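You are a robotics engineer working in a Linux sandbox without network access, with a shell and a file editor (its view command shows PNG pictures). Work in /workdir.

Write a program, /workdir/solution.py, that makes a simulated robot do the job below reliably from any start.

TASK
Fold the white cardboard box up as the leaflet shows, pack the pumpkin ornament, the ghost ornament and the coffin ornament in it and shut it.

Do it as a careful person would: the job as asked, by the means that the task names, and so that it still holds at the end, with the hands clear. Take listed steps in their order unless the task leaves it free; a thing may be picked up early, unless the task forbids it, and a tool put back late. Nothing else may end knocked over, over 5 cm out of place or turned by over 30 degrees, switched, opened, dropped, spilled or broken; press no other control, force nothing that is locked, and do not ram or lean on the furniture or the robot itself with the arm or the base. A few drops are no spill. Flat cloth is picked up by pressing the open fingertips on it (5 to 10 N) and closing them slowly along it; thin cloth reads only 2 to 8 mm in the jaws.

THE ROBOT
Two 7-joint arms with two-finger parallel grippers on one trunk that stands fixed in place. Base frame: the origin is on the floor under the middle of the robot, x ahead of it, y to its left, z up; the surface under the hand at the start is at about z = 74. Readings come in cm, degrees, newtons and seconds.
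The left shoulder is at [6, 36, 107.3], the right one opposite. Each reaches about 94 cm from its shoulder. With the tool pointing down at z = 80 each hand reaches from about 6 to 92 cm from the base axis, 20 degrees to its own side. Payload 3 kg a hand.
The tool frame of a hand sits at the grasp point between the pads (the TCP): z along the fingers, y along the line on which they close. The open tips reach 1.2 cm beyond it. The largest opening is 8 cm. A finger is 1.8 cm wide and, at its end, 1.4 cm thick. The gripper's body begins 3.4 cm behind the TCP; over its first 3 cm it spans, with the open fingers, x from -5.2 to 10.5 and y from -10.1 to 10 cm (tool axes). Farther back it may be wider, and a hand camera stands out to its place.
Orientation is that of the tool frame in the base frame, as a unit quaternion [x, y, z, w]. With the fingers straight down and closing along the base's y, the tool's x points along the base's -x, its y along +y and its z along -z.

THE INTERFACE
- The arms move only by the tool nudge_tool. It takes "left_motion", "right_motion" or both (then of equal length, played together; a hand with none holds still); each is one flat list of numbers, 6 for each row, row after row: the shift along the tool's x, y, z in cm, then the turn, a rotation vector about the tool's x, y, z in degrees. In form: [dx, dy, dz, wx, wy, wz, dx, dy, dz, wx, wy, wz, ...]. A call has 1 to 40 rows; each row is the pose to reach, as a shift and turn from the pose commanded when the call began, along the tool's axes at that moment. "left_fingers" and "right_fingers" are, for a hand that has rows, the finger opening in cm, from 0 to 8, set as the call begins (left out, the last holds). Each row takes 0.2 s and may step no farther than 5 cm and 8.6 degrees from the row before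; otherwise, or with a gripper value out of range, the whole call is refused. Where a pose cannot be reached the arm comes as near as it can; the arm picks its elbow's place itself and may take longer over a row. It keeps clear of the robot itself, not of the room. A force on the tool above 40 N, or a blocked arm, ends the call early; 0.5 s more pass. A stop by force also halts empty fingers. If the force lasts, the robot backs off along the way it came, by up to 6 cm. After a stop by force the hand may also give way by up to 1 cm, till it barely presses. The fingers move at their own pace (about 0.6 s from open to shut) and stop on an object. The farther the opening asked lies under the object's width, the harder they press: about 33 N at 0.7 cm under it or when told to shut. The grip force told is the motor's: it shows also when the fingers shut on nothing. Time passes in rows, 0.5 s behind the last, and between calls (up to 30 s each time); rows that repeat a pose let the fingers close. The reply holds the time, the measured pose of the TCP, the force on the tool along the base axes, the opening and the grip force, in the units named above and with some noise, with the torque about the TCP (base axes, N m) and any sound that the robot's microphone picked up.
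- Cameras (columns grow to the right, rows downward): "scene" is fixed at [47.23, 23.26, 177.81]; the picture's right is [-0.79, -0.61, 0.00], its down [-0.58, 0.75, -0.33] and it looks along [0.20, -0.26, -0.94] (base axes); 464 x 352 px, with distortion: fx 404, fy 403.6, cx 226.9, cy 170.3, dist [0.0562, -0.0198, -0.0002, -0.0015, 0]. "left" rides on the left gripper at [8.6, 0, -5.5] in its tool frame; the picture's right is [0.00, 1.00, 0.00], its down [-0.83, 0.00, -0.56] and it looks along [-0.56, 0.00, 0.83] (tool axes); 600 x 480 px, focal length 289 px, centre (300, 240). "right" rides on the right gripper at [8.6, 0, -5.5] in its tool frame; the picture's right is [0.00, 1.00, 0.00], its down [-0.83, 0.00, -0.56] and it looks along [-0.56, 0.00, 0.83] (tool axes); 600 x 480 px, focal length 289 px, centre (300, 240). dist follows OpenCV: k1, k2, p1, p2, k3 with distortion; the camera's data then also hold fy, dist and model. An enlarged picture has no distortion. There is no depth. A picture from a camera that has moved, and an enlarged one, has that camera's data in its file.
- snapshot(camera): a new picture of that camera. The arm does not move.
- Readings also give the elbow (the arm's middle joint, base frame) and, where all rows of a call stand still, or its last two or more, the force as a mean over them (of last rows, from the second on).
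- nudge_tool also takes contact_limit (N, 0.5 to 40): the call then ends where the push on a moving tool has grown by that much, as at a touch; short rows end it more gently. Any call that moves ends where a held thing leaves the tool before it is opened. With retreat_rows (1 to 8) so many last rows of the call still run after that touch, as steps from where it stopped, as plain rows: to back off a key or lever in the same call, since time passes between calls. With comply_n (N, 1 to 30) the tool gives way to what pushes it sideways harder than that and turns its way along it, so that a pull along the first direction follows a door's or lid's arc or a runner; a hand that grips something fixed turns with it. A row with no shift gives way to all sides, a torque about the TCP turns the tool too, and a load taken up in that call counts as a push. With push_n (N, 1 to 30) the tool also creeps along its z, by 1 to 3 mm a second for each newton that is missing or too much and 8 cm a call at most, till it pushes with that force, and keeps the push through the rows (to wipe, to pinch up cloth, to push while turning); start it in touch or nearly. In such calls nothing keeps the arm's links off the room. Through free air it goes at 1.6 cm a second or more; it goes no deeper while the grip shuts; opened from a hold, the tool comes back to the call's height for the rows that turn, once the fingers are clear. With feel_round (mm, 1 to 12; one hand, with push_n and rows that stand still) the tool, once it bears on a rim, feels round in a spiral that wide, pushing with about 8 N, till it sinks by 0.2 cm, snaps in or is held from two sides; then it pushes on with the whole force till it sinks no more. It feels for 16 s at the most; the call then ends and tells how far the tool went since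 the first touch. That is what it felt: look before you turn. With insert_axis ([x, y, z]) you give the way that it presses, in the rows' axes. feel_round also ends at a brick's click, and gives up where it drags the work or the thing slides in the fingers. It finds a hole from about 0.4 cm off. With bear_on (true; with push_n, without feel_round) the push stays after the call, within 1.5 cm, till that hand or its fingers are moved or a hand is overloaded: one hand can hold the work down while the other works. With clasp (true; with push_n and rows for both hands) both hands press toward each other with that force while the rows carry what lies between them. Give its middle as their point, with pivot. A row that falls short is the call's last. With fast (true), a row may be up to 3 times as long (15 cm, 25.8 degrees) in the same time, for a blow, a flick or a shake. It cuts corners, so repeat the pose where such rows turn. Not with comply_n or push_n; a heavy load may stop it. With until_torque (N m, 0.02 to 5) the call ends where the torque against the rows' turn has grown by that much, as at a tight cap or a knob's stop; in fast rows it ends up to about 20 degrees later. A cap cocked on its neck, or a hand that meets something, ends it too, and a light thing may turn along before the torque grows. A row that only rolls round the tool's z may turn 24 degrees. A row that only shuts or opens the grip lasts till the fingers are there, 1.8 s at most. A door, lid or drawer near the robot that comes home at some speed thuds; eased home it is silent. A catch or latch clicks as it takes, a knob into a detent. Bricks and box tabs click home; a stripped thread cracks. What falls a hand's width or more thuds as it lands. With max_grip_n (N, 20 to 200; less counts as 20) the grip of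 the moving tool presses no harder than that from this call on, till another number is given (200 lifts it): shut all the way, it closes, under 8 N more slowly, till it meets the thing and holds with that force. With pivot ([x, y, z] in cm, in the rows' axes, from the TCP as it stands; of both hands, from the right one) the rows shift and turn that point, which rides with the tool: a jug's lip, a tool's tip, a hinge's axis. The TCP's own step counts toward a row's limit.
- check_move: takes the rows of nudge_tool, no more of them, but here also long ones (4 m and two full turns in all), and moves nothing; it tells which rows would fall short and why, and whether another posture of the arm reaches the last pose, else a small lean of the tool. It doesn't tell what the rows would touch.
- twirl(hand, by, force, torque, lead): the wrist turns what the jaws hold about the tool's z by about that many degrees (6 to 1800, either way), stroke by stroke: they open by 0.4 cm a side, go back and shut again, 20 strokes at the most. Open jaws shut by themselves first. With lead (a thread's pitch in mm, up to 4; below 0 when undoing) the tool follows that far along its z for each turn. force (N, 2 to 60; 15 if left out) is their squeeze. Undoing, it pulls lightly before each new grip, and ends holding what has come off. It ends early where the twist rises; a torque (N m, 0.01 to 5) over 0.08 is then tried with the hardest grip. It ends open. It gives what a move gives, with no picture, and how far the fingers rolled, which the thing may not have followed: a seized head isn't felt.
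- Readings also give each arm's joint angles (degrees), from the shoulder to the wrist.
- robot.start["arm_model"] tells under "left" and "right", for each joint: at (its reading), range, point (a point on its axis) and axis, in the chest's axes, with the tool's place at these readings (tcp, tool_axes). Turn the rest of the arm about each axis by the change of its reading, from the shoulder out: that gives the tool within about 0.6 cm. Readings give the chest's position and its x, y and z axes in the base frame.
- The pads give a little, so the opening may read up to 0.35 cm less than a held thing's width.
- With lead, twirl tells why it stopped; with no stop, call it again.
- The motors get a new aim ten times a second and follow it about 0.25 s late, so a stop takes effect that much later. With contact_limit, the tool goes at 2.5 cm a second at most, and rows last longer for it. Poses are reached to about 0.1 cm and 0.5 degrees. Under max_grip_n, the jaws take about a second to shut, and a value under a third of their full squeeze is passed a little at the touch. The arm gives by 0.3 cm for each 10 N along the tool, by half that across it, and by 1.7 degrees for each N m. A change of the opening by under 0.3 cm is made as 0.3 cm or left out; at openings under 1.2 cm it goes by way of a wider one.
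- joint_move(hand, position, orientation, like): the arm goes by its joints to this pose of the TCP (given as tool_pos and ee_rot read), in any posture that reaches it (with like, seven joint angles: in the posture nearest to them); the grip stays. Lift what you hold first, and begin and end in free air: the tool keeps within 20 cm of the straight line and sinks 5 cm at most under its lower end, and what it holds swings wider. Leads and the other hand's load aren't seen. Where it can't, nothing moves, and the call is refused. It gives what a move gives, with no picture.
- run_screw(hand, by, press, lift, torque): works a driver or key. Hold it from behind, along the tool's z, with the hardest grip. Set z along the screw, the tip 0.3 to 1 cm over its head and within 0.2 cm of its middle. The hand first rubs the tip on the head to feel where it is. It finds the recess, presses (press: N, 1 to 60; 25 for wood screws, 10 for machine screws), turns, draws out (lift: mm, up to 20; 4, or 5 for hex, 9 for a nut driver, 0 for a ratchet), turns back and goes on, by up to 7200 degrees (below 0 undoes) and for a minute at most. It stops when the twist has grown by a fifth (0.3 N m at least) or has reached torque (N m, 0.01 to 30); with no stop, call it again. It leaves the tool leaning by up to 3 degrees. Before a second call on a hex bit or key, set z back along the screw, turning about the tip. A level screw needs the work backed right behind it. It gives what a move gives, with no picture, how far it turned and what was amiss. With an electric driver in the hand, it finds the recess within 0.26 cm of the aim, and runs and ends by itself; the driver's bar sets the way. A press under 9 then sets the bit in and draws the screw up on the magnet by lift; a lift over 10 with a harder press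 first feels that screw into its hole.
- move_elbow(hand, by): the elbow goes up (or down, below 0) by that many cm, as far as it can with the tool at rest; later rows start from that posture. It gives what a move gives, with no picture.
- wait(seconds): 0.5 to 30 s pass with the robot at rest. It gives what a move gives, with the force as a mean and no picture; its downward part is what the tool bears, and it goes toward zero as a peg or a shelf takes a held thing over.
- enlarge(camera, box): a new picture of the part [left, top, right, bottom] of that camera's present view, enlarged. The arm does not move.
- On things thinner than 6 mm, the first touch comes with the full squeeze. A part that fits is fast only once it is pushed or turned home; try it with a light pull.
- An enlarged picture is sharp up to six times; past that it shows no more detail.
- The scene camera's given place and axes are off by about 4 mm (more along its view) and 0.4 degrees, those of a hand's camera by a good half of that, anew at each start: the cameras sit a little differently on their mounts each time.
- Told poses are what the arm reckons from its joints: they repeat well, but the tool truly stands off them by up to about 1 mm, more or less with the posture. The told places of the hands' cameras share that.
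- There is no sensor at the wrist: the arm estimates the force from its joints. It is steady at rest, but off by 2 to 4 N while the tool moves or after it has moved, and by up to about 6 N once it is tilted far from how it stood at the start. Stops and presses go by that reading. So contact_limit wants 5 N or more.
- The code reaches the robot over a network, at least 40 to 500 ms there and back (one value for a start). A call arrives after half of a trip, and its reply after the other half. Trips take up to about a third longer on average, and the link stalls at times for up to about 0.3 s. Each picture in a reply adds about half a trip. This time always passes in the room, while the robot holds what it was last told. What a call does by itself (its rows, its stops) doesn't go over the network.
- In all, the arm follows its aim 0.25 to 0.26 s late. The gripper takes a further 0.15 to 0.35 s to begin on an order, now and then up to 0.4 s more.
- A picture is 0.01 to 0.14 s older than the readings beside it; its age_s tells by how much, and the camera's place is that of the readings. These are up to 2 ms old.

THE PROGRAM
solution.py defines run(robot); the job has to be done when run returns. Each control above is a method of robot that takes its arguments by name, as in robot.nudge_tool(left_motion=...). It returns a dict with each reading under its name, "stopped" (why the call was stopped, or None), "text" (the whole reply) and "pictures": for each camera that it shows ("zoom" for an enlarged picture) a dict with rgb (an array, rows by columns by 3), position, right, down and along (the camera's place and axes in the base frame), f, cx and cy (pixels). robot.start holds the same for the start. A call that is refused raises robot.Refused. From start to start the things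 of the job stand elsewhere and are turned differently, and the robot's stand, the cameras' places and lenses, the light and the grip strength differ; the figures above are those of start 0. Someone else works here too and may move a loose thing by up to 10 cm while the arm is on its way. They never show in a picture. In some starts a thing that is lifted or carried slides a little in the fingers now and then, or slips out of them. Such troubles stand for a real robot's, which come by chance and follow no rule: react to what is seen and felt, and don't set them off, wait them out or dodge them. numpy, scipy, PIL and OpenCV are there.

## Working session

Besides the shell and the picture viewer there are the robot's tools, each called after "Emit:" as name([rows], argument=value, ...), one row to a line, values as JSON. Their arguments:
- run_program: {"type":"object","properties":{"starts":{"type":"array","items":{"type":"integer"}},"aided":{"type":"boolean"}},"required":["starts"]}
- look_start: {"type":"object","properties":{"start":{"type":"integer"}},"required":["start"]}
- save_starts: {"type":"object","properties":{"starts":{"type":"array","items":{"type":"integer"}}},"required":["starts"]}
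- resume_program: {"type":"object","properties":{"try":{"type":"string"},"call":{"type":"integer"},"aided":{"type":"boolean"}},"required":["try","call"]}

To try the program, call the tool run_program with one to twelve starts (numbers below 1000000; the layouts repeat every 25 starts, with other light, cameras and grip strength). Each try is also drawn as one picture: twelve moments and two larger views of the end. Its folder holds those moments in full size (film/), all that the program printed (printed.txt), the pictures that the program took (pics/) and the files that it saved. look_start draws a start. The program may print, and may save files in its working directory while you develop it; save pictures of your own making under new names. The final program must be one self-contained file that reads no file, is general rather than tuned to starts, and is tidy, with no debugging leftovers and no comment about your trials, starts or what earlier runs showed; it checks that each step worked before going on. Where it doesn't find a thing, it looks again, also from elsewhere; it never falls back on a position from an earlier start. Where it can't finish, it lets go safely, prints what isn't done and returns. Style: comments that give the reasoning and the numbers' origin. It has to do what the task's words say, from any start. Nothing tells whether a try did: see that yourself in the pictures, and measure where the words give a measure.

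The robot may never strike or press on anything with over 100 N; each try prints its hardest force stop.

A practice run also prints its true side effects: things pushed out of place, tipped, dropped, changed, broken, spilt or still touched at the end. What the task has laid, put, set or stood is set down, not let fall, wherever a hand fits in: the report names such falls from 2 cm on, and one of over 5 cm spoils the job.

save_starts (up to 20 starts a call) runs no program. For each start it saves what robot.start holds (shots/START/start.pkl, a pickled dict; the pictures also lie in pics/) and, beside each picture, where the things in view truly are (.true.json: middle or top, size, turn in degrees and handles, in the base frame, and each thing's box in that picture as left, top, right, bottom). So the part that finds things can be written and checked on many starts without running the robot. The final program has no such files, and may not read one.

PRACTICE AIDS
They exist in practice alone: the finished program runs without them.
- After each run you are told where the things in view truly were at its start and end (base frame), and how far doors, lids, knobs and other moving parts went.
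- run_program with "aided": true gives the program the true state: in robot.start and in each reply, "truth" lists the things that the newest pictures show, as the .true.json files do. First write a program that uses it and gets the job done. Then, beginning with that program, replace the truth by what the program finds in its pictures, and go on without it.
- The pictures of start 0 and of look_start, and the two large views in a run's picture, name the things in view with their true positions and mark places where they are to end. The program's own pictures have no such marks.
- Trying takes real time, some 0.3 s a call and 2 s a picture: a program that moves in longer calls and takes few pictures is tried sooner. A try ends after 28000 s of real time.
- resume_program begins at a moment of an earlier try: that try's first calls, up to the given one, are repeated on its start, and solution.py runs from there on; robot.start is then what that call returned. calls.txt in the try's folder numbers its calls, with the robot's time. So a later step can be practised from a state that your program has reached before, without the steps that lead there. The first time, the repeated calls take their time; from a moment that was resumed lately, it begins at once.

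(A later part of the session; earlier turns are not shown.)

```bash
cd /workdir && ls && wc -l src/*.py
```

```text
build.py
check.py
dev.py
dry.py
e1.py
e10.py
e11.py
e12.py
e13.py
e14.py
e15.py
e16.py
e17.py
e18.py
e19.py
e2.py
e20.py
e21.py
e22.py
e23.py
e24.py
e25.py
e25_ok.py
e3.py
e4.py
e5.py
e6.py
e7.py
e8.py
e9.py
ed.py
geo.py
last.sh
lib0.py
lib1.py
lib2.py
lib3.py
lk.py
log.txt
mk.py
mont.py
o1.py
o2.py
o3.py
ortho.py
pics
runs
shots
solution.py
src
start0
t1.py
t2.py
t3.py
t4.py
t5.py
t6.py
t7.py
v
vis.py
  181 src/a_model.py
  323 src/b_vision.py
  210 src/c_motion.py
  127 src/d_look.py
  564 src/e_job.py
 1405 total
```

```bash
cd /workdir && cat src/a_model.py src/b_vision.py
```

```text
"""Fold the mailer box from its flat blank, pack the three ornaments and shut it.

Units are cm, degrees, newtons and seconds. Places on the box are given as (u, v, z):
u runs across it, away from the robot, v along it toward the lid, z up from the table.
"""
from collections import namedtuple

import cv2
import numpy as np
from scipy import ndimage
from scipy.optimize import least_squares
from scipy.spatial.transform import Rotation

UP = np.array([0.0, 0.0, 1.0])
HANDS = ("left", "right")
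TABLE = 74.0  # height of the work surface, as the task gives it


class Trouble(Exception):
    """A step did not come out as it should."""


class Dropped(Trouble):
    """The robot reports that what it held has left the fingers."""


# ---------------------------------------------------------------- small maths

def sind(angle):
    return np.sin(np.radians(angle))


def cosd(angle):
    return np.cos(np.radians(angle))


def unit(vector):
    return np.asarray(vector, float) / np.linalg.norm(vector)


def turn(axis, angle):
    """Rotation matrix about an axis."""
    return Rotation.from_rotvec(unit(axis) * angle, degrees=True).as_matrix()


def wrapped(angle):
    return (angle + 180) % 360 - 180


def ramp(value, low, high):
    """0 at low, 1 at high, and no more beyond them."""
    return np.clip((value - low) / (high - low), 0, 1)


def both_halves(half):
    return half + [(-x, y) for x, y in half[::-1]]


def steps(start, end, size):
    """Evenly spaced values after start up to end, at most size apart."""
    return np.linspace(start, end, max(1, int(np.ceil(abs(end - start) / size))) + 1)[1:]


# -------------------------------------------------------------------- the box

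# The die-cut blank, measured in rectified close-up pictures. Each number is a crease.
CARD = 0.28      # thickness
SIDE = 7.65      # u of the side walls' creases
END = 8.15       # v of the front and back walls' creases
EAR = 7.88       # v of the ears' creases
WALL = 4.91      # from a wall's crease to its top
HEIGHT = WALL + CARD / 2
WING = 7.29      # u of the wings' creases
LID = 15.22      # from the lid's crease to the flap's
INNER_END = 18.45  # -v of the inner wall's free edge, between its tabs
FLAP_END = 32.38   # v of the flap's free edge
WING_WIDTH = 4.02
WHERE = {1: "far", -1: "near"}
WHICH = {1: "back", -1: "front"}


def side_name(su):
    return f"{WHERE[su]} side"


def ear_name(su, sv):
    return f"{WHERE[su]} {WHICH[sv]} ear"


def wing_name(su):
    return f"{WHERE[su]} wing"


def blank_panels():
    """name: (parent, point on its crease, crease axis, convex outline); parents come first."""
    top, flap = END + WALL, END + WALL + LID
    panels = {
        "base": (None, None, None, both_halves([(SIDE, -END), (SIDE, END)])),
        "front wall": ("base", (0, -END), (-1, 0), both_halves([(7.8, -top), (7.8, -END)])),
        "wall top": ("front wall", (0, -top), (-1, 0), both_halves([(7.4, -13.7), (7.4, -top)])),
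        "inner wall": ("wall top", (0, -13.7), (-1, 0), both_halves([(7.09, -INNER_END), (7.4, -13.7)])),
        "back wall": ("base", (0, END), (1, 0), both_halves([(SIDE, END), (SIDE, top)])),
        "lid": ("back wall", (0, top), (1, 0), both_halves([(WING, top), (WING, flap)])),
        "flap": ("lid", (0, flap), (1, 0), both_halves([(6.71, flap), (5.55, FLAP_END)])),
    }
    for su in (1, -1):
        def mirrored(outline):
            return [(su * u, v) for u, v in outline][::su]

        panels[side_name(su)] = ("base", (su * SIDE, 0), (0, -su), mirrored(
            [(SIDE, -EAR), (12.55, -EAR), (12.55, EAR), (SIDE, EAR)]))
        panels[ear_name(su, -1)] = (side_name(su), (0, -EAR), (-1, 0), mirrored(
            [(8, -EAR), (8, -13.8), (11.37, -13.8), (12.36, -11.82), (12.36, -EAR)]))
        panels[ear_name(su, 1)] = (side_name(su), (0, EAR), (1, 0), mirrored(
            [(8, EAR), (12.36, EAR), (12.36, 11.45), (11.37, 13.43), (8, 13.43)]))
        panels[wing_name(su)] = ("lid", (su * WING, 0), (0, -su), mirrored(
            [(WING, 13.7), (8.04, 13.85), (8.85, 14.38), (9.72, 15.3), (10.53, 16.6),
             (11.31, 18.17), (11.31, 26.03), (WING, 27.62)]))
        panels[f"{WHERE[su]} tab"] = ("inner wall", (0, -INNER_END), (-1, 0), mirrored(
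            [(2.5, -18.74), (5.9, -18.74), (5.9, -INNER_END), (2.5, -INNER_END)]))
    return {name: (*hinge, np.array(outline)) for name, (*hinge, outline) in panels.items()}


PANELS = blank_panels()


def hanging_on(creases):
    """The panels that move with any of these creases."""
    family = list(creases)
    for name, (parent, *_) in PANELS.items():
        if parent in family and name not in family:
            family.append(name)
    return family


def within(outline, points):
    """Which points lie inside a convex, anticlockwise outline."""
    along = np.roll(outline, -1, axis=0) - outline
    offset = points[:, None, :2] - outline
    return (along[:, 0] * offset[..., 1] - along[:, 1] * offset[..., 0] >= 0).all(axis=1)


class Box:
    """Where the box stands and how far each crease is folded."""

    def __init__(self, x, y, yaw, angles=None):
        self.x, self.y, self.yaw = x, y, wrapped(yaw)
        self.angles = dict(angles or {})
        self.origin = np.array([x, y, TABLE])
        self.v = np.array([-sind(yaw), cosd(yaw), 0.0])
        self.lid_side = 1 if self.v[1] > 0 else -1  # +1 with the lid to the robot's left
        self.u = np.cross(self.v, UP) * self.lid_side
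        # Each hand works at the end that lies on its own side, so the arms never cross.
        self.back, self.front = HANDS[::self.lid_side]

    def at(self, u, v, z):
        return self.origin + self.u * u + self.v * v + UP * z

    def moved(self, x, y, yaw):
        return Box(x, y, yaw, self.angles)

    def folded(self, angles):
        return Box(self.x, self.y, self.yaw, {**self.angles, **angles})

    def frames(self):
        """name: (matrix, offset) that take a point of the flat blank to the base frame."""
        frames = {"base": (np.column_stack([self.u, self.v, UP]), self.origin)}
        for name, (parent, point, axis, _) in PANELS.items():
            if parent:
                fold = turn([*axis, 0], self.angles.get(name, 0))
                point = np.array([*point, CARD / 2])
                matrix, offset = frames[parent]
                frames[name] = (matrix @ fold, matrix @ (point - fold @ point) + offset)
        return frames

    def corners(self):
        """name: the panel's corners in the base frame."""
        return {name: np.insert(PANELS[name][3], 2, CARD / 2, axis=1) @ matrix.T + offset
                for name, (matrix, offset) in self.frames().items()}


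# --------------------------------------------------------------------- vision

FINGER_ROW = 310  # a hand's own fingers fill its camera's picture from this row down


class Picture:
    """A picture with its camera. blockers are (centre, radius) balls around the other arm."""

    def __init__(self, camera, data, mount=np.zeros(6), blockers=()):
        self.camera, self.data, self.mount, self.blockers = camera, data, mount, blockers
        self.rgb = np.asarray(data["rgb"], np.float32)
        # Card is far brighter than the mat in red and than the wood in blue.
        white = cv2.GaussianBlur((self.rgb[..., 0] + 2 * self.rgb[..., 2]) / 3, (0, 0), 0.7)
        self.white = white / np.percentile(white, 97)

    def place(self, mount=None):
        """The camera's position and axes, put right by the error of its mount."""
        mount = self.mount if mount is None else mount
        axes = np.column_stack([self.data[key] for key in ("right", "down", "along")])
        position = np.asarray(self.data["position"]) + axes @ mount[:3]
        return position, axes @ Rotation.from_rotvec(mount[3:], degrees=True).as_matrix()

    def project(self, points, mount=None):
        position, axes = self.place(mount)
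        local = (np.asarray(points) - position) @ axes
        depth = np.maximum(local[..., 2], 0.1)
        x, y = local[..., 0] / depth, local[..., 1] / depth
        if self.data.get("dist") is not None:
            k1, k2, p1, p2, k3 = self.data["dist"]
            r2 = np.minimum(x * x + y * y, 1.0)
            gain = 1 + k1 * r2 + k2 * r2 ** 2 + k3 * r2 ** 3
            x, y = (x * gain + 2 * p1 * x * y + p2 * (r2 + 2 * x * x),
                    y * gain + p1 * (r2 + 2 * y * y) + 2 * p2 * x * y)
        f = self.data["f"]
        # Pixel centres lie at half-integers in the camera's data and at integers in the array.
        return np.stack([self.data["cx"] + f * x, self.data["cy"] + self.data.get("fy", f) * y], -1) - 0.5

    def shows(self, points):
        """Which points are inside the picture and not behind a hand or an arm."""
        pixels = self.project(points)
        rows, columns = self.white.shape
        limit = [columns - 4, rows - 4 if self.camera == "scene" else FINGER_ROW]
        seen = ((pixels > 3) & (pixels < limit)).all(axis=-1)
        eye = self.place()[0]
        rays = points - eye
        for centre, radius in self.blockers:
            share = np.clip(rays @ (centre - eye) / (rays * rays).sum(-1), 0, 1)
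            seen &= np.linalg.norm(eye + rays * share[..., None] - centre, axis=-1) > radius
        return seen


class Plan:
    """A picture redrawn as seen from straight above; rows run along x and columns along y."""

    def __init__(self, picture, xs, ys, height, scale):
        self.corner, self.scale = np.array([xs[0], ys[0]]), scale
        self.x, self.y = np.meshgrid(np.arange(*xs, 1 / scale), np.arange(*ys, 1 / scale), indexing="ij")
        points = np.dstack([self.x, self.y, np.full_like(self.x, height)])
        self.rgb = cv2.remap(picture.rgb, picture.project(points).astype(np.float32), None, cv2.INTER_LINEAR)
        self.seen = picture.shows(points)

    def mat(self):
        """The cutting mat is the only thing around that is clearly more green than red and blue."""
        red, green, blue = cv2.split(cv2.GaussianBlur(self.rgb, (0, 0), 0.7))
        return self.seen & (green > 1.2 * red) & (green > 1.05 * blue)


def shadow(box, eye, corner, scale, shape, panels=PANELS):
    """Mask of the table that those panels of the box hide from the eye."""
    mask = np.zeros(shape, np.uint8)
    for points in map(box.corners().get, panels):
        flat = points + (points - eye) * ((points[:, 2:] - TABLE) / (eye[2] - points[:, 2:]))
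        cv2.fillConvexPoly(mask, np.int32((flat[:, 1::-1] - corner[::-1]) * scale * 16), 1, shift=4)
    return mask


def search_box(picture, last=None, panels=PANELS):
    """Rough pose of the box in a scene picture: where those panels are brightest against their surround.

    Without a last pose it looks for the flat blank all over the mat.
    """
    scale, half = 2, 38  # px per cm, and cm from the base's middle that hold the whole blank
    plan = Plan(picture, (20, 115), (-50, 70), TABLE, scale)
    blue = plan.rgb[..., 2] / np.median(plan.rgb[..., 2][plan.mat()])
    blue = np.minimum(blue, 2).astype(np.float32)
    start, reach, swing = (last, 14, 42) if last else (Box(plan.x.mean(), plan.y.mean(), 0), np.inf, 180)
    best = (-np.inf,)
    for yaw in start.yaw + np.arange(-swing, swing + 1, 3):
        inside = shadow(start.moved(start.x, start.y, yaw), picture.place()[0], start.origin[:2] - half, scale,
                        (2 * half * scale + 1,) * 2, panels)
        ring = cv2.dilate(inside, np.ones((7, 7), np.uint8)) - inside
        score = cv2.filter2D(blue, -1, np.float32(inside / inside.sum() - ring / ring.sum()))
        score[np.hypot(plan.x - start.x, plan.y - start.y) > reach] = -np.inf
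        cell = np.unravel_index(score.argmax(), score.shape)
        best = max(best, (score[cell], plan.x[cell], plan.y[cell], yaw))
    return start.moved(*best[1:])


def free_strip(picture, box):
    """The y range in which the mat is bare, or under the box, all across the working depth."""
    scale = 4
    plan = Plan(picture, (54, 76), (-50, 60), TABLE, scale)
    under = shadow(box, picture.place()[0], plan.corner, scale, plan.x.shape)
    free = plan.mat() | (cv2.dilate(under, np.ones((7, 7), np.uint8)) > 0) | ~plan.seen
    # Crumbs and the mat's grid lines are under 1 cm across.
    free = ~ndimage.binary_opening(~free, np.ones((scale, scale)))
    labels, _ = ndimage.label(free.all(axis=0))
    ys = plan.y[0][labels == np.bincount(labels[labels > 0]).argmax()]
    return ys[0], ys[-1]


def rim_samples():
    """Points every half cm round each panel, with the outward direction and whether the edge is cut."""
    names, points, outward = [], [], []
    for name, (*_, outline) in PANELS.items():
        for a, b in zip(outline, np.roll(outline, -1, axis=0)):
            count = int(np.linalg.norm(b - a) / 0.5)
            for share in np.linspace(0, 1, count + 1)[1:-1]:
                names.append(name)
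                points.append([*(a + (b - a) * share), 0])
                outward.append(np.cross(unit([*(b - a), 0]), UP))
    points, outward = np.array(points), np.array(outward)
    joined = [within(panel[3], points + 0.05 * outward) for panel in PANELS.values()]
    # The folded wall's top, lit from above between two shaded faces, shows like a cut strip.
    top = np.array(names) == "wall top"
    points[top] += outward[top] * CARD / 2
    return np.array(names), points, outward, ~np.any(joined, axis=0) | top


RIM_NAME, RIM_POINT, RIM_OUTWARD, RIM_CUT = rim_samples()
RIM_PANEL = np.array([list(PANELS).index(name) for name in RIM_NAME])


def placed(frames, panel, points):
    """Points of the flat blank, each on the panel with that index, in the base frame."""
    matrices, offsets = (np.array(part) for part in zip(*(frames[name] for name in PANELS)))
    return np.einsum("nij,nj->ni", matrices[panel], points) + offsets[panel]


def first_hit(frames, eye, points):
    """How far beyond each point its ray from the eye first meets card; negative if before it."""
    nearest = np.full(len(points), np.inf)
    for name, (matrix, offset) in frames.items():
        start, rays = (eye - offset) @ matrix, (points - eye) @ matrix
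        for face in (0, CARD):
            share = (face - start[2]) / np.where(np.abs(rays[:, 2]) < 1e-6, 1e-6, rays[:, 2])
            hit = (share > 0) & within(PANELS[name][3], start + rays * share[:, None])
            nearest = np.where(hit, np.minimum(nearest, share), nearest)
    return (nearest - 1) * np.linalg.norm(points - eye, axis=1)


class Edges:
    """The places in a picture at which a white face of the box should give way to something darker.

    That is so at each cut edge, whose flutes are dark, and at a crease with the table behind it.
    """

    def __init__(self, box, picture, panels=PANELS):
        frames, eye = box.frames(), picture.place()[0]
        pick = np.isin(RIM_NAME, list(panels))
        panel, local, outward = RIM_PANEL[pick], RIM_POINT[pick].copy(), RIM_OUTWARD[pick]
        rim = placed(frames, panel, local)
        facing = ((placed(frames, panel, local + UP) - rim) * (eye - rim)).sum(1)
        local[:, 2] = CARD * (facing > 0)
        rim, along, inner, outer = (placed(frames, panel, local + shift) for shift in (
            0, 0.1 * np.cross(UP, outward), -0.6 * outward, 0.55 * outward))
        pixels = picture.project(rim)
        tangent = picture.project(along) - pixels
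        tangent /= np.linalg.norm(tangent, axis=1, keepdims=True) + 1e-9
        normal = tangent[:, ::-1] * [1, -1]
        width = ((pixels - picture.project(inner)) * normal).sum(1)
        normal *= np.sign(width)[:, None]
        beyond = first_hit(frames, eye, outer)
        use = (picture.shows(rim) & (np.abs(width) > 0.8)       # not seen edge-on
               & (first_hit(frames, eye, rim) > -0.3) & (first_hit(frames, eye, inner) > -0.3)
               & np.where(RIM_CUT[pick], beyond > 0.5, np.isinf(beyond)))  # no slit to a neighbour
        self.picture, self.panel, self.local = picture, panel[use], local[use]
        self.pixels, self.normal, self.tangent = pixels[use], normal[use], tangent[use]

    def drops(self, offsets):
        """The fall in whiteness per px at these offsets along each normal."""
        def profile(shift):
            # Three lines side by side even out the pattern of the flutes.
            spots = (self.pixels[:, None, None] + self.normal[:, None, None] * (offsets + shift)[:, None, None]
                     + self.tangent[:, None, None] * np.array([-1.5, 0, 1.5])[:, None])
            return ndimage.map_coordinates(self.picture.white, [spots[..., 1], spots[..., 0]],
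                                           order=1, mode="nearest").mean(-1)
        return profile(-0.5) - profile(0.5)

    def find(self, reach):
        """Look for each edge within reach px; sets found (px) and weight (0 where there is none)."""
        offsets = np.arange(-reach, reach + 0.1, 0.25)
        drops = np.maximum(self.drops(offsets), 0)
        peak = (drops * (1 - 0.4 * np.abs(offsets) / reach)).argmax(axis=1)
        near = drops ** 2 * (np.abs(offsets - offsets[peak, None]) < 1.3) + 1e-12
        self.found = self.pixels + self.normal * (near @ offsets / near.sum(1))[:, None]
        # Card against the mat falls by about 0.2 a px, grain and print by under 0.02.
        self.weight = np.clip((drops[np.arange(len(peak)), peak] - 0.02) / 0.06, 0, 1)

    def misses(self, frames, mount):
        pixels = self.picture.project(placed(frames, self.panel, self.local), mount)
        return ((self.found - pixels) * self.normal).sum(1)


def fit_box(box, pictures, panels=PANELS, calibrate=False, reach=0.9):
    """Fit the box's pose and its bent creases to those panels' edges, first sought within reach cm.

    With calibrate, the errors of the cameras' mounts are fitted too and left in the pictures.
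    Gives the box and the share of its edges that were found in place, 0 if they don't fix the pose.
    """
    creases = [name for name in panels if box.angles.get(name)]
    cameras = sorted({picture.camera for picture in pictures}) if calibrate else []
    # Pose, swelling of bright areas by blur (px), creases, mounts: first guess and how far it may be off.
    guess = np.array([box.x, box.y, box.yaw, 0] + [box.angles.get(name, 0) for name in creases]
                     + [0] * 6 * len(cameras), float)
    spread = np.array([5, 5, 10, 0.3] + [5] * len(creases) + [0.25] * 6 * len(cameras))

    def unpack(values):
        mounts = dict(zip(cameras, values[4 + len(creases):].reshape(-1, 6)))
        return box.moved(*values[:3]).folded(dict(zip(creases, values[4:]))), mounts

    def misses(values):
        trial, mounts = unpack(values)
        frames = trial.frames()
        return np.concatenate([edges.misses(frames, mounts.get(edges.picture.camera))
                               for edges in views]) - values[3]

    values = guess.copy()
    for stage in (1, 0.5, 0.25, 0):
        trial, mounts = unpack(values)
        views, widest = [], 0
        for picture in pictures:
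            picture.mount = mounts.get(picture.camera, picture.mount)
            views.append(Edges(trial, picture, panels))
            distance = np.linalg.norm(picture.place()[0] - box.origin)
            pixels = max(2.5, stage * reach * picture.data["f"] / distance)
            views[-1].find(pixels)
            widest = max(widest, pixels)
        weight = np.concatenate([edges.weight for edges in views])
        if weight.sum() < 20:
            return box, 0.0
        for scale in (widest / 2, widest / 5):  # px; misses beyond this count less and less
            trust = np.sqrt(weight / (1 + (misses(values) / scale) ** 2) ** 2)
            result = least_squares(lambda x: np.r_[trust * misses(x), (x - guess) / spread], values,
                                   method="lm", max_nfev=8 * len(values))
            values = result.x
    trial, mounts = unpack(values)
    for picture in pictures:
        picture.mount = mounts.get(picture.camera, picture.mount)
    doubt = np.sqrt(np.diag(np.linalg.inv(result.jac.T @ result.jac)))
    share = np.mean((weight > 0.15) & (np.abs(misses(values)) < 1.5))
    return trial, share if doubt[:2].max() < 0.15 else 0.0


def crease_angle(box, pictures, name):
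    """The angle of one crease at which most edges of its panel, and of those on it, are found."""
    def support(angle):
        views = [Edges(box.folded({name: angle}), picture, hanging_on([name])) for picture in pictures]
        for edges in views:
            edges.find(1.0)
        return sum((edges.weight - 0.4).sum() for edges in views)  # a missing edge speaks against it

    return max(range(0, 130, 3), key=support)


# Outline, marks on the face and the best grip's place along the length, from rectified close-ups.
Ornament = namedtuple("Ornament", "outline marks grip width")
ORNAMENTS = {
    "ghost": Ornament(both_halves([(2.07, -2.55), (1.85, 0.9), (1.5, 1.9), (0.6, 2.6)]),
                      [(-0.53, 1.0), (0.53, 1.0), (0, -0.25)], 0.0, 4.1),
    "coffin": Ornament(both_halves([(1.07, -2.7), (1.88, 1.0), (1.05, 2.7)]),
                       [(-0.75, 0.5), (0, 0.5), (0.7, 0.6)], 0.5, 3.8),
    "pumpkin": Ornament(both_halves([(1.15, -2.45), (2.1, -1.7), (2.55, -0.6), (2.35, 0.4), (1.6, 1.2),
                                     (0.45, 1.55), (0.3, 2.3)]),
                        [(-0.75, 0.2), (0.75, 0.2), (-0.7, -1.2), (0.7, -1.2)], -0.5, 5.1),
}
ORNAMENT_TOP = TABLE + 2.3  # 1.8 thick; halfway between lying on the mat and on the 0.9 board


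def likeness(name, plan):
    """0 to 1 for each spot: how much it has that ornament's colour. Ratios don't mind the light."""
    red, green, blue = cv2.split(plan.rgb + 1)
    if name == "pumpkin":  # green/red is about 0.5, and 0.8 on wood
        like = ramp(green / red, 0.72, 0.6) * ramp(blue / green, 0.9, 0.7)
    elif name == "coffin":  # blue/green is about 1.8 and red/green 1.6
        like = ramp(blue / green, 1.2, 1.45) * ramp(red / green, 1.1, 1.3)
    else:  # blue/red is over 0.73, and about 0.55 on wood; the marks are dark beside the face
        brightest = ndimage.maximum_filter(blue, int(1.5 * plan.scale))
        like = (ramp(blue / red, 0.6, 0.7) * ramp(green / red, 1.15, 1.05)
                * ramp(blue / brightest, 0.55, 0.75))
    return np.float32(like * plan.seen)


def match_ornament(name, plan):
    """Best (score, middle, direction of its head).

    The score is 1 where colour, outline and face all agree, and about 0.5 where the outline
    doesn't show (white on white) or the face doesn't (face down).
    """
    ornament, like, half = ORNAMENTS[name], likeness(name, plan), int(4 * plan.scale)
    best = (-np.inf,)
    for angle in range(0, 360, 4):
        head, across = np.array([cosd(angle), sind(angle)]), np.array([sind(angle), -cosd(angle)])

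        def pixels(points):  # in sixteenths, column first
            return np.int32((np.array(points) @ [across, head] * plan.scale + half)[:, ::-1] * 16)

        body, marks = np.zeros((2, 2 * half + 1, 2 * half + 1), np.uint8)
        cv2.fillPoly(body, [pixels(ornament.outline)], 1, shift=4)
        for mark in pixels(ornament.marks):
            cv2.circle(marks, tuple(map(int, mark)), int(0.2 * plan.scale * 16), 1, -1, shift=4)
        ring = cv2.dilate(body, np.ones((plan.scale + 1,) * 2, np.uint8)) - body
        body -= marks
        score = cv2.filter2D(like, -1, np.float32(body / body.sum() - marks / marks.sum() / 2
                                                  - ring / ring.sum() / 2), borderType=cv2.BORDER_CONSTANT)
        # A thing that is cut off by the picture's edge would seem to have an outline there.
        score[ndimage.minimum_filter(plan.seen, 6 * plan.scale, mode="constant") == 0] = 0
        cell = np.unravel_index(score.argmax(), score.shape)
        if score[cell] > best[0]:
            best = score[cell], np.array([plan.x[cell], plan.y[cell], ORNAMENT_TOP]), np.r_[head, 0]
    return best
```

```bash
cd /workdir && cat src/c_motion.py src/d_look.py
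```

```text
# --------------------------------------------------------------------- motion

# The hand in its tool frame, from the robot's description and from touching the table.
TIP = 1.18       # the fingertips end this far beyond the tool's point
THICK = 1.38     # a fingertip, along the closing line
HALF_WIDE = 0.9  # half a fingertip, across that line
PALM = -3.4
CAMERA = np.array([8.6, 0, -5.5])
STIFFNESS = 33   # N for each cm by which a hand stays behind its aim
SHOULDER = {"left": np.array([6, 36, 0]), "right": np.array([6, -36, 0])}  # seen from above
CLEAR = TABLE + 16  # at this height the tool's point passes over everything on the mat


class Pose(namedtuple("Pose", "place axes")):
    def shifted(self, shift):
        return Pose(self.place + shift, self.axes)

    def up(self, rise):
        return self.shifted(UP * rise)

    def at_least(self, height):
        return self.up(max(0, height - self.place[2]))

    def turned(self, centre, axis, angle):
        matrix = turn(axis, angle)
        return Pose(centre + matrix @ (self.place - centre), matrix @ self.axes)


def tool_axes(fingers, camera):
    """The tool's axes from where its fingers point and on which side its camera is."""
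    z = unit(fingers)
    x = unit(camera - z * (camera @ z))
    return np.column_stack([x, np.cross(z, x), z])


def leaning(lean, toward, camera_on_top=True):
    """Axes of a hand that leans that way and closes across it."""
    camera = UP * sind(lean) - toward * cosd(lean)
    return tool_axes(-toward * sind(lean) - UP * cosd(lean), camera if camera_on_top else -camera)


def upright(heading):
    """Axes of a hand that points down, its camera turned that far from the robot's side."""
    return tool_axes(-UP, -np.array([cosd(heading), sind(heading), 0]))


def heading_of(axes):
    return np.degrees(np.arctan2(-axes[1, 0], -axes[0, 0]))


def tip_corners(axes, opening=0):
    """The corners of the fingers' ends, from the tool's point."""
    return np.array([[x, side * (opening / 2 + y), TIP] for x in (-HALF_WIDE, HALF_WIDE)
                     for side in (-1, 1) for y in (0, THICK)]) @ axes.T


def resting(axes, point, opening=0):
    """The pose in which the fingertips' lowest edge has its middle on the point."""
    corners = tip_corners(axes, opening)
    return Pose(point - corners[corners[:, 2] < corners[:, 2].min() + 0.02].mean(0), axes)


def part_at(axes, part, point):
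    """The pose that puts a part of the hand, given in the tool frame, on the point."""
    return Pose(point - axes @ part, axes)


def against(axes, crease, flat, angle, radius):
    """Shut fingers against the outer face of a panel, which lay along flat and stands at angle."""
    along, outward = flat * cosd(angle) + UP * sind(angle), flat * sind(angle) - UP * cosd(angle)
    corners = tip_corners(axes)
    gaps = corners @ outward
    weights = np.exp((gaps.min() - gaps) / 0.12)  # so the touch passes smoothly from corner to corner
    touch = weights @ corners / weights.sum()
    touch += outward * (gaps.min() - touch @ outward)
    return Pose(crease + along * radius + outward * CARD / 2 - touch, axes)


def between(start, way, step, swing):
    """Poses from start through the way, at most step cm and swing degrees apart."""
    rows = []
    for end in way:
        spin = Rotation.from_matrix(start.axes.T @ end.axes).as_rotvec()
        size = max(np.linalg.norm(end.place - start.place) / step, np.degrees(np.linalg.norm(spin)) / swing)
        rows += [Pose(start.place + (end.place - start.place) * share,
                      start.axes @ Rotation.from_rotvec(spin * share).as_matrix())
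                 for share in steps(0, 1, 1 / max(1, size - 1e-6))]
        start = end
    return rows


class Arms:
    """Moves the hands through poses in the base frame.

    The robot takes rows relative to the pose it was last told, so that aim is kept here. A hand
    presses by being aimed into the work, and how far it lags behind tells the force more finely
    than the force reading does.
    """

    def __init__(self, robot):
        self.robot, self.reading = robot, robot.start
        self.aim = {hand: self.pose(hand) for hand in HANDS}
        self.clicks = 0

    def pose(self, hand):
        return Pose(np.array(self.reading[f"{hand}_tool_pos"], float),
                    Rotation.from_quat(self.reading[f"{hand}_ee_rot"]).as_matrix())

    def lag(self, hand):
        return self.pose(hand).place - self.aim[hand].place

    def opening(self, hand):
        return self.reading[f"{hand}_grip_width"]

    def wait(self, seconds):
        self.reading = self.robot.wait(seconds=seconds)

    def motion(self, hand, rows):
        place, axes = self.aim[hand]
        return {f"{hand}_motion": [round(float(number), 4) for row in rows for number in (
            *axes.T @ (row.place - place), *Rotation.from_matrix(axes.T @ row.axes).as_rotvec(degrees=True))]}

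    def reaches(self, hand, way):
        return "every row is in reach" in self.robot.check_move(**self.motion(hand, way))["text"]

    def move(self, hand, *way, fingers=None, step=3.5, swing=8, hold=0, **options):
        """Go through the poses, step cm in each 0.2 s row, and stay for hold rows."""
        rows = between(self.aim[hand], way or [self.aim[hand]], step, swing)
        rows += rows[-1:] * hold
        if fingers is not None:
            options[f"{hand}_fingers"] = fingers
        while rows:
            batch, rows = rows[:40], rows[40:]
            self.reading = self.robot.nudge_tool(**self.motion(hand, batch), **options)
            options.pop(f"{hand}_fingers", None)
            text, stopped = self.reading["text"], self.reading["stopped"]
            self.clicks += sum(line.count("click") for line in text.splitlines() if line.startswith("heard"))
            if stopped:  # a stop leaves both hands aimed where they are
                self.aim = {each: self.pose(each) for each in HANDS}
                raise (Dropped if "held thing" in stopped else Trouble)(stopped)
            if "out of reach" in text:
                self.aim[hand] = self.pose(hand)
                raise Trouble(f"the {hand} hand fell short of a pose")
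            self.aim[hand] = batch[-1]

    def work(self, hand, pose=None, **options):
        """A move with card between the fingers; card that gives is taken for a dropped thing."""
        pose = pose or self.aim[hand]
        for _ in range(3):
            try:
                return self.move(hand, pose, **options)
            except Dropped:
                pass
        raise Trouble("the card keeps slipping from the fingers")

    def fly(self, hand, pose, fingers=None, height=CLEAR):
        """Up, across and down to a pose in free air."""
        start, end = self.aim[hand].at_least(height), pose.at_least(height)
        if start.place[2] > self.aim[hand].place[2]:
            self.move(hand, start)
        headings = heading_of(start.axes), heading_of(end.axes)
        # The wrist can't swing the camera round by the far side.
        by_way = [Pose((start.place + end.place) / 2, upright(np.mean(headings)))] * int(np.ptp(headings) > 100)
        self.move(hand, *by_way, end, fingers=fingers)
        if end.place[2] > pose.place[2]:
            self.move(hand, pose, step=1.3)  # slow enough for the force stop to act in time

    def park(self, hand):
        """Beside the table, out of the scene camera's way. A joint move also makes the aim exact."""
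        pose = Pose(SHOULDER[hand] * [1, 1.15, 1] + [32, 0, TABLE + 26], upright(0))
        self.move(hand, self.aim[hand].at_least(CLEAR))
        self.move(hand, Pose(pose.place, self.aim[hand].axes))
        self.fly(hand, pose)
        self.reading = self.robot.joint_move(
            hand=hand, position=pose.place.tolist(), orientation=Rotation.from_matrix(pose.axes).as_quat().tolist(),
            like=self.robot.start[f"{hand}_joint angles"])

    def feel(self, hand, pose, depth):
        """Sink from the pose, 10 N at a time, till the hand rests on something. Gives its height."""
        self.move(hand, pose, step=0.5, hold=1)
        idle = self.lag(hand)[2]
        for sunk in steps(0, depth, 0.3):
            self.move(hand, pose.up(-sunk), step=0.2, hold=1)
            if self.lag(hand)[2] - idle > 0.13:
                return self.pose(hand).place[2]
        raise Trouble(f"the {hand} hand felt nothing where it should have touched")

    def press(self, hand, pose, force, touching=False):
        """Press down on what lies at the pose with about that force, and stay so."""
        self.move(hand, pose.up(0 if touching else 0.4), step=0.4, hold=2)
        idle = 0 if touching else self.reading[f"{hand}_force"][2]
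        # A loaded arm gives outward by 0.015 cm for each N, so the aim is drawn in by as much.
        inward = unit((SHOULDER[hand] - pose.place) * [1, 1, 0]) * 0.015
        depth, expected = 0.25, 5
        for _ in range(6):
            self.move(hand, pose.up(-depth).shifted(inward * expected), step=0.2, hold=3)
            felt = self.reading[f"{hand}_force"][2] - idle
            if felt > force - 3:
                return
            deeper = min(0.7, (force - felt) / STIFFNESS)
            depth, expected = depth + deeper, min(force, felt + 28 * deeper)
        if felt < force / 2:
            raise Trouble(f"the {hand} hand found nothing to press on")

    def release(self, hand):
        """End a press and rise clear."""
        here = Pose(self.pose(hand).place, self.aim[hand].axes)
        self.move(hand, here.up(0.2), here.up(1.5), step=0.4)


# -------------------------------------------------------------------- looking

# The middle of the part of a hand's picture that its fingers leave free, in the tool frame.
SIGHT = np.array([-sind(17.6), 0, cosd(17.6)])
HAND_BALLS = [((0, 0, -1), 3), ((0, -6.5, -7), 5), ((0, 0, -7), 6), ((0, 6.5, -7), 5), (CAMERA, 3),
              ((0, 0, -14), 6)]
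WRIST = np.array([0, 0, -21])
GOOD_FIT = 0.55  # share of the box's edges found in place; a right fit has 0.8 or more


def apart_from(creases):
    return [name for name in PANELS if name not in hanging_on(creases)]


def toward_shoulder(hand, place, line):
    """Axes of an upright hand with its camera along the line, on the side the wrist manages best."""
    return tool_axes(-UP, line if line @ (SHOULDER[hand] - place) > 0 else -line)


def overhead(hand, target, height, spin=0):
    """An upright hand that looks at the target, drawn in to a reach that is easy at that height."""
    out = (target - SHOULDER[hand]) * [1, 1, 0]
    place = SHOULDER[hand] + out * min(1, 66 / np.linalg.norm(out)) + UP * (TABLE + height)
    return Pose(place, upright(np.degrees(np.arctan2(out[1], out[0])) + spin))


class Lookout(Arms):
    """Keeps track of where the box is and how far it is folded."""

    def __init__(self, robot):
        super().__init__(robot)
        self.box = None
        self.mounts = dict.fromkeys((*HANDS, "scene"), np.zeros(6))
        self.strip = None

    def angle(self, crease):
        return self.box.angles.get(crease, 0)

    def picture(self, camera):
        self.wait(0.5)  # a picture is a little older than its readings, so the hand must be at rest
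        data = self.robot.snapshot(camera=camera)["pictures"][camera]
        blockers = []
        for hand in set(HANDS) - {camera}:
            place, axes = self.pose(hand)
            blockers += [(place + axes @ centre, radius) for centre, radius in HAND_BALLS]
            blockers += [(centre, 9) for centre in np.linspace(place + axes @ WRIST, self.reading[f"{hand}_elbow"], 6)]
        return Picture(camera, data, self.mounts[camera], blockers)

    def measure(self, pictures, creases=(), **options):
        """Bring the box up to date. The creases named may stand at any angle, the others as before."""
        box = self.box
        if creases:
            rough, share = fit_box(box, pictures, apart_from(creases), **options)
            box = rough if share > GOOD_FIT else box
        for crease in creases:
            box = box.folded({crease: crease_angle(box, pictures, crease)})
        box, share = fit_box(box, pictures, **options)
        if share < GOOD_FIT:
            raise Trouble("the box is not where it should be")
        self.box = box

    def find_box(self, creases=()):
        """From the scene camera roughly, then from both hands exactly."""
        for hand in HANDS:
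            self.park(hand)
        first, sure = self.strip is None, apart_from(creases)
        scene = self.picture("scene")
        rough = search_box(scene, None if first else self.box, sure)
        self.box = fit_box(rough, [scene], sure, reach=1.5)[0]
        # The first time, the flat blank also serves to find how each camera sits on its mount,
        # which takes views from several heights and sides.
        pictures = []
        for hand in HANDS:
            target = self.box.at(0, 17 if hand == self.box.back else -4, 0)
            for height, spin in ((27, 0), (17, 65), (21, -65)) if first else ((24, 0),):
                self.fly(hand, overhead(hand, target, height, spin))
                pictures.append(self.picture(hand))
            self.park(hand)
        pictures += [scene] * first
        self.box = fit_box(self.box, pictures, sure, calibrate=first, reach=1.5)[0]
        self.measure(pictures, creases, calibrate=first)
        if first:
            self.mounts = {picture.camera: picture.mount for picture in pictures}
            self.strip = free_strip(scene, self.box)

    def outward(self, hand):
        return self.box.v if hand == self.box.back else -self.box.v

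    def station(self, hand, axes=None, fingers=None, out=17):
        """To the hand's own end of the box. Only there is it far enough from the other to turn."""
        place = self.box.origin + self.outward(hand) * out + UP * 20.5
        self.move(hand, self.aim[hand].at_least(TABLE + 9), Pose(place, self.aim[hand].axes))
        if axes is not None:
            self.fly(hand, Pose(place, axes), fingers)

    def look(self, hand, *creases, out=17):
        """Leaning like this, the camera sees the table from 3 cm behind the hand to 28 cm ahead."""
        self.station(hand, leaning(33, self.outward(hand)), out=out)
        self.measure([self.picture(hand)], creases)

    def look_down(self, hand, *creases):
        """A look that is in reach however the box lies."""
        self.fly(hand, overhead(hand, self.box.origin + self.outward(hand) * 7, 22))
        self.measure([self.picture(hand)], creases)

    def spot(self, name, near, span, scale):
        """Match an ornament in the right hand's picture, within span cm of a place."""
        ranges = [(middle - span, middle + span) for middle in near[:2]]
        return match_ornament(name, Plan(self.picture("right"), *ranges, ORNAMENT_TOP, scale))

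    def find_ornament(self, name):
        """Gives its middle and the way its head points; the right hand is then just above it."""
        beside = np.array([68, self.strip[0] - 7, TABLE])  # what bounds the free strip there is the board
        for place in (beside, self.box.at(0, 0, 0), self.box.at(0, -20 * self.box.lid_side, 0),
                      beside - [0, 14, 0], beside - [12, 0, 0], beside + [12, 0, 0]):
            self.fly("right", overhead("right", place, 25))
            score, middle, head = self.spot(name, place, 22, 6)
            if score < 0.3:
                continue
            axes = toward_shoulder("right", middle, head)
            self.fly("right", part_at(axes, CAMERA + SIGHT * 18, middle))
            score, middle, head = self.spot(name, middle, 8, 10)
            if score > 0.4:
                return middle, head
        raise Trouble(f"the {name} is nowhere to be seen")
```

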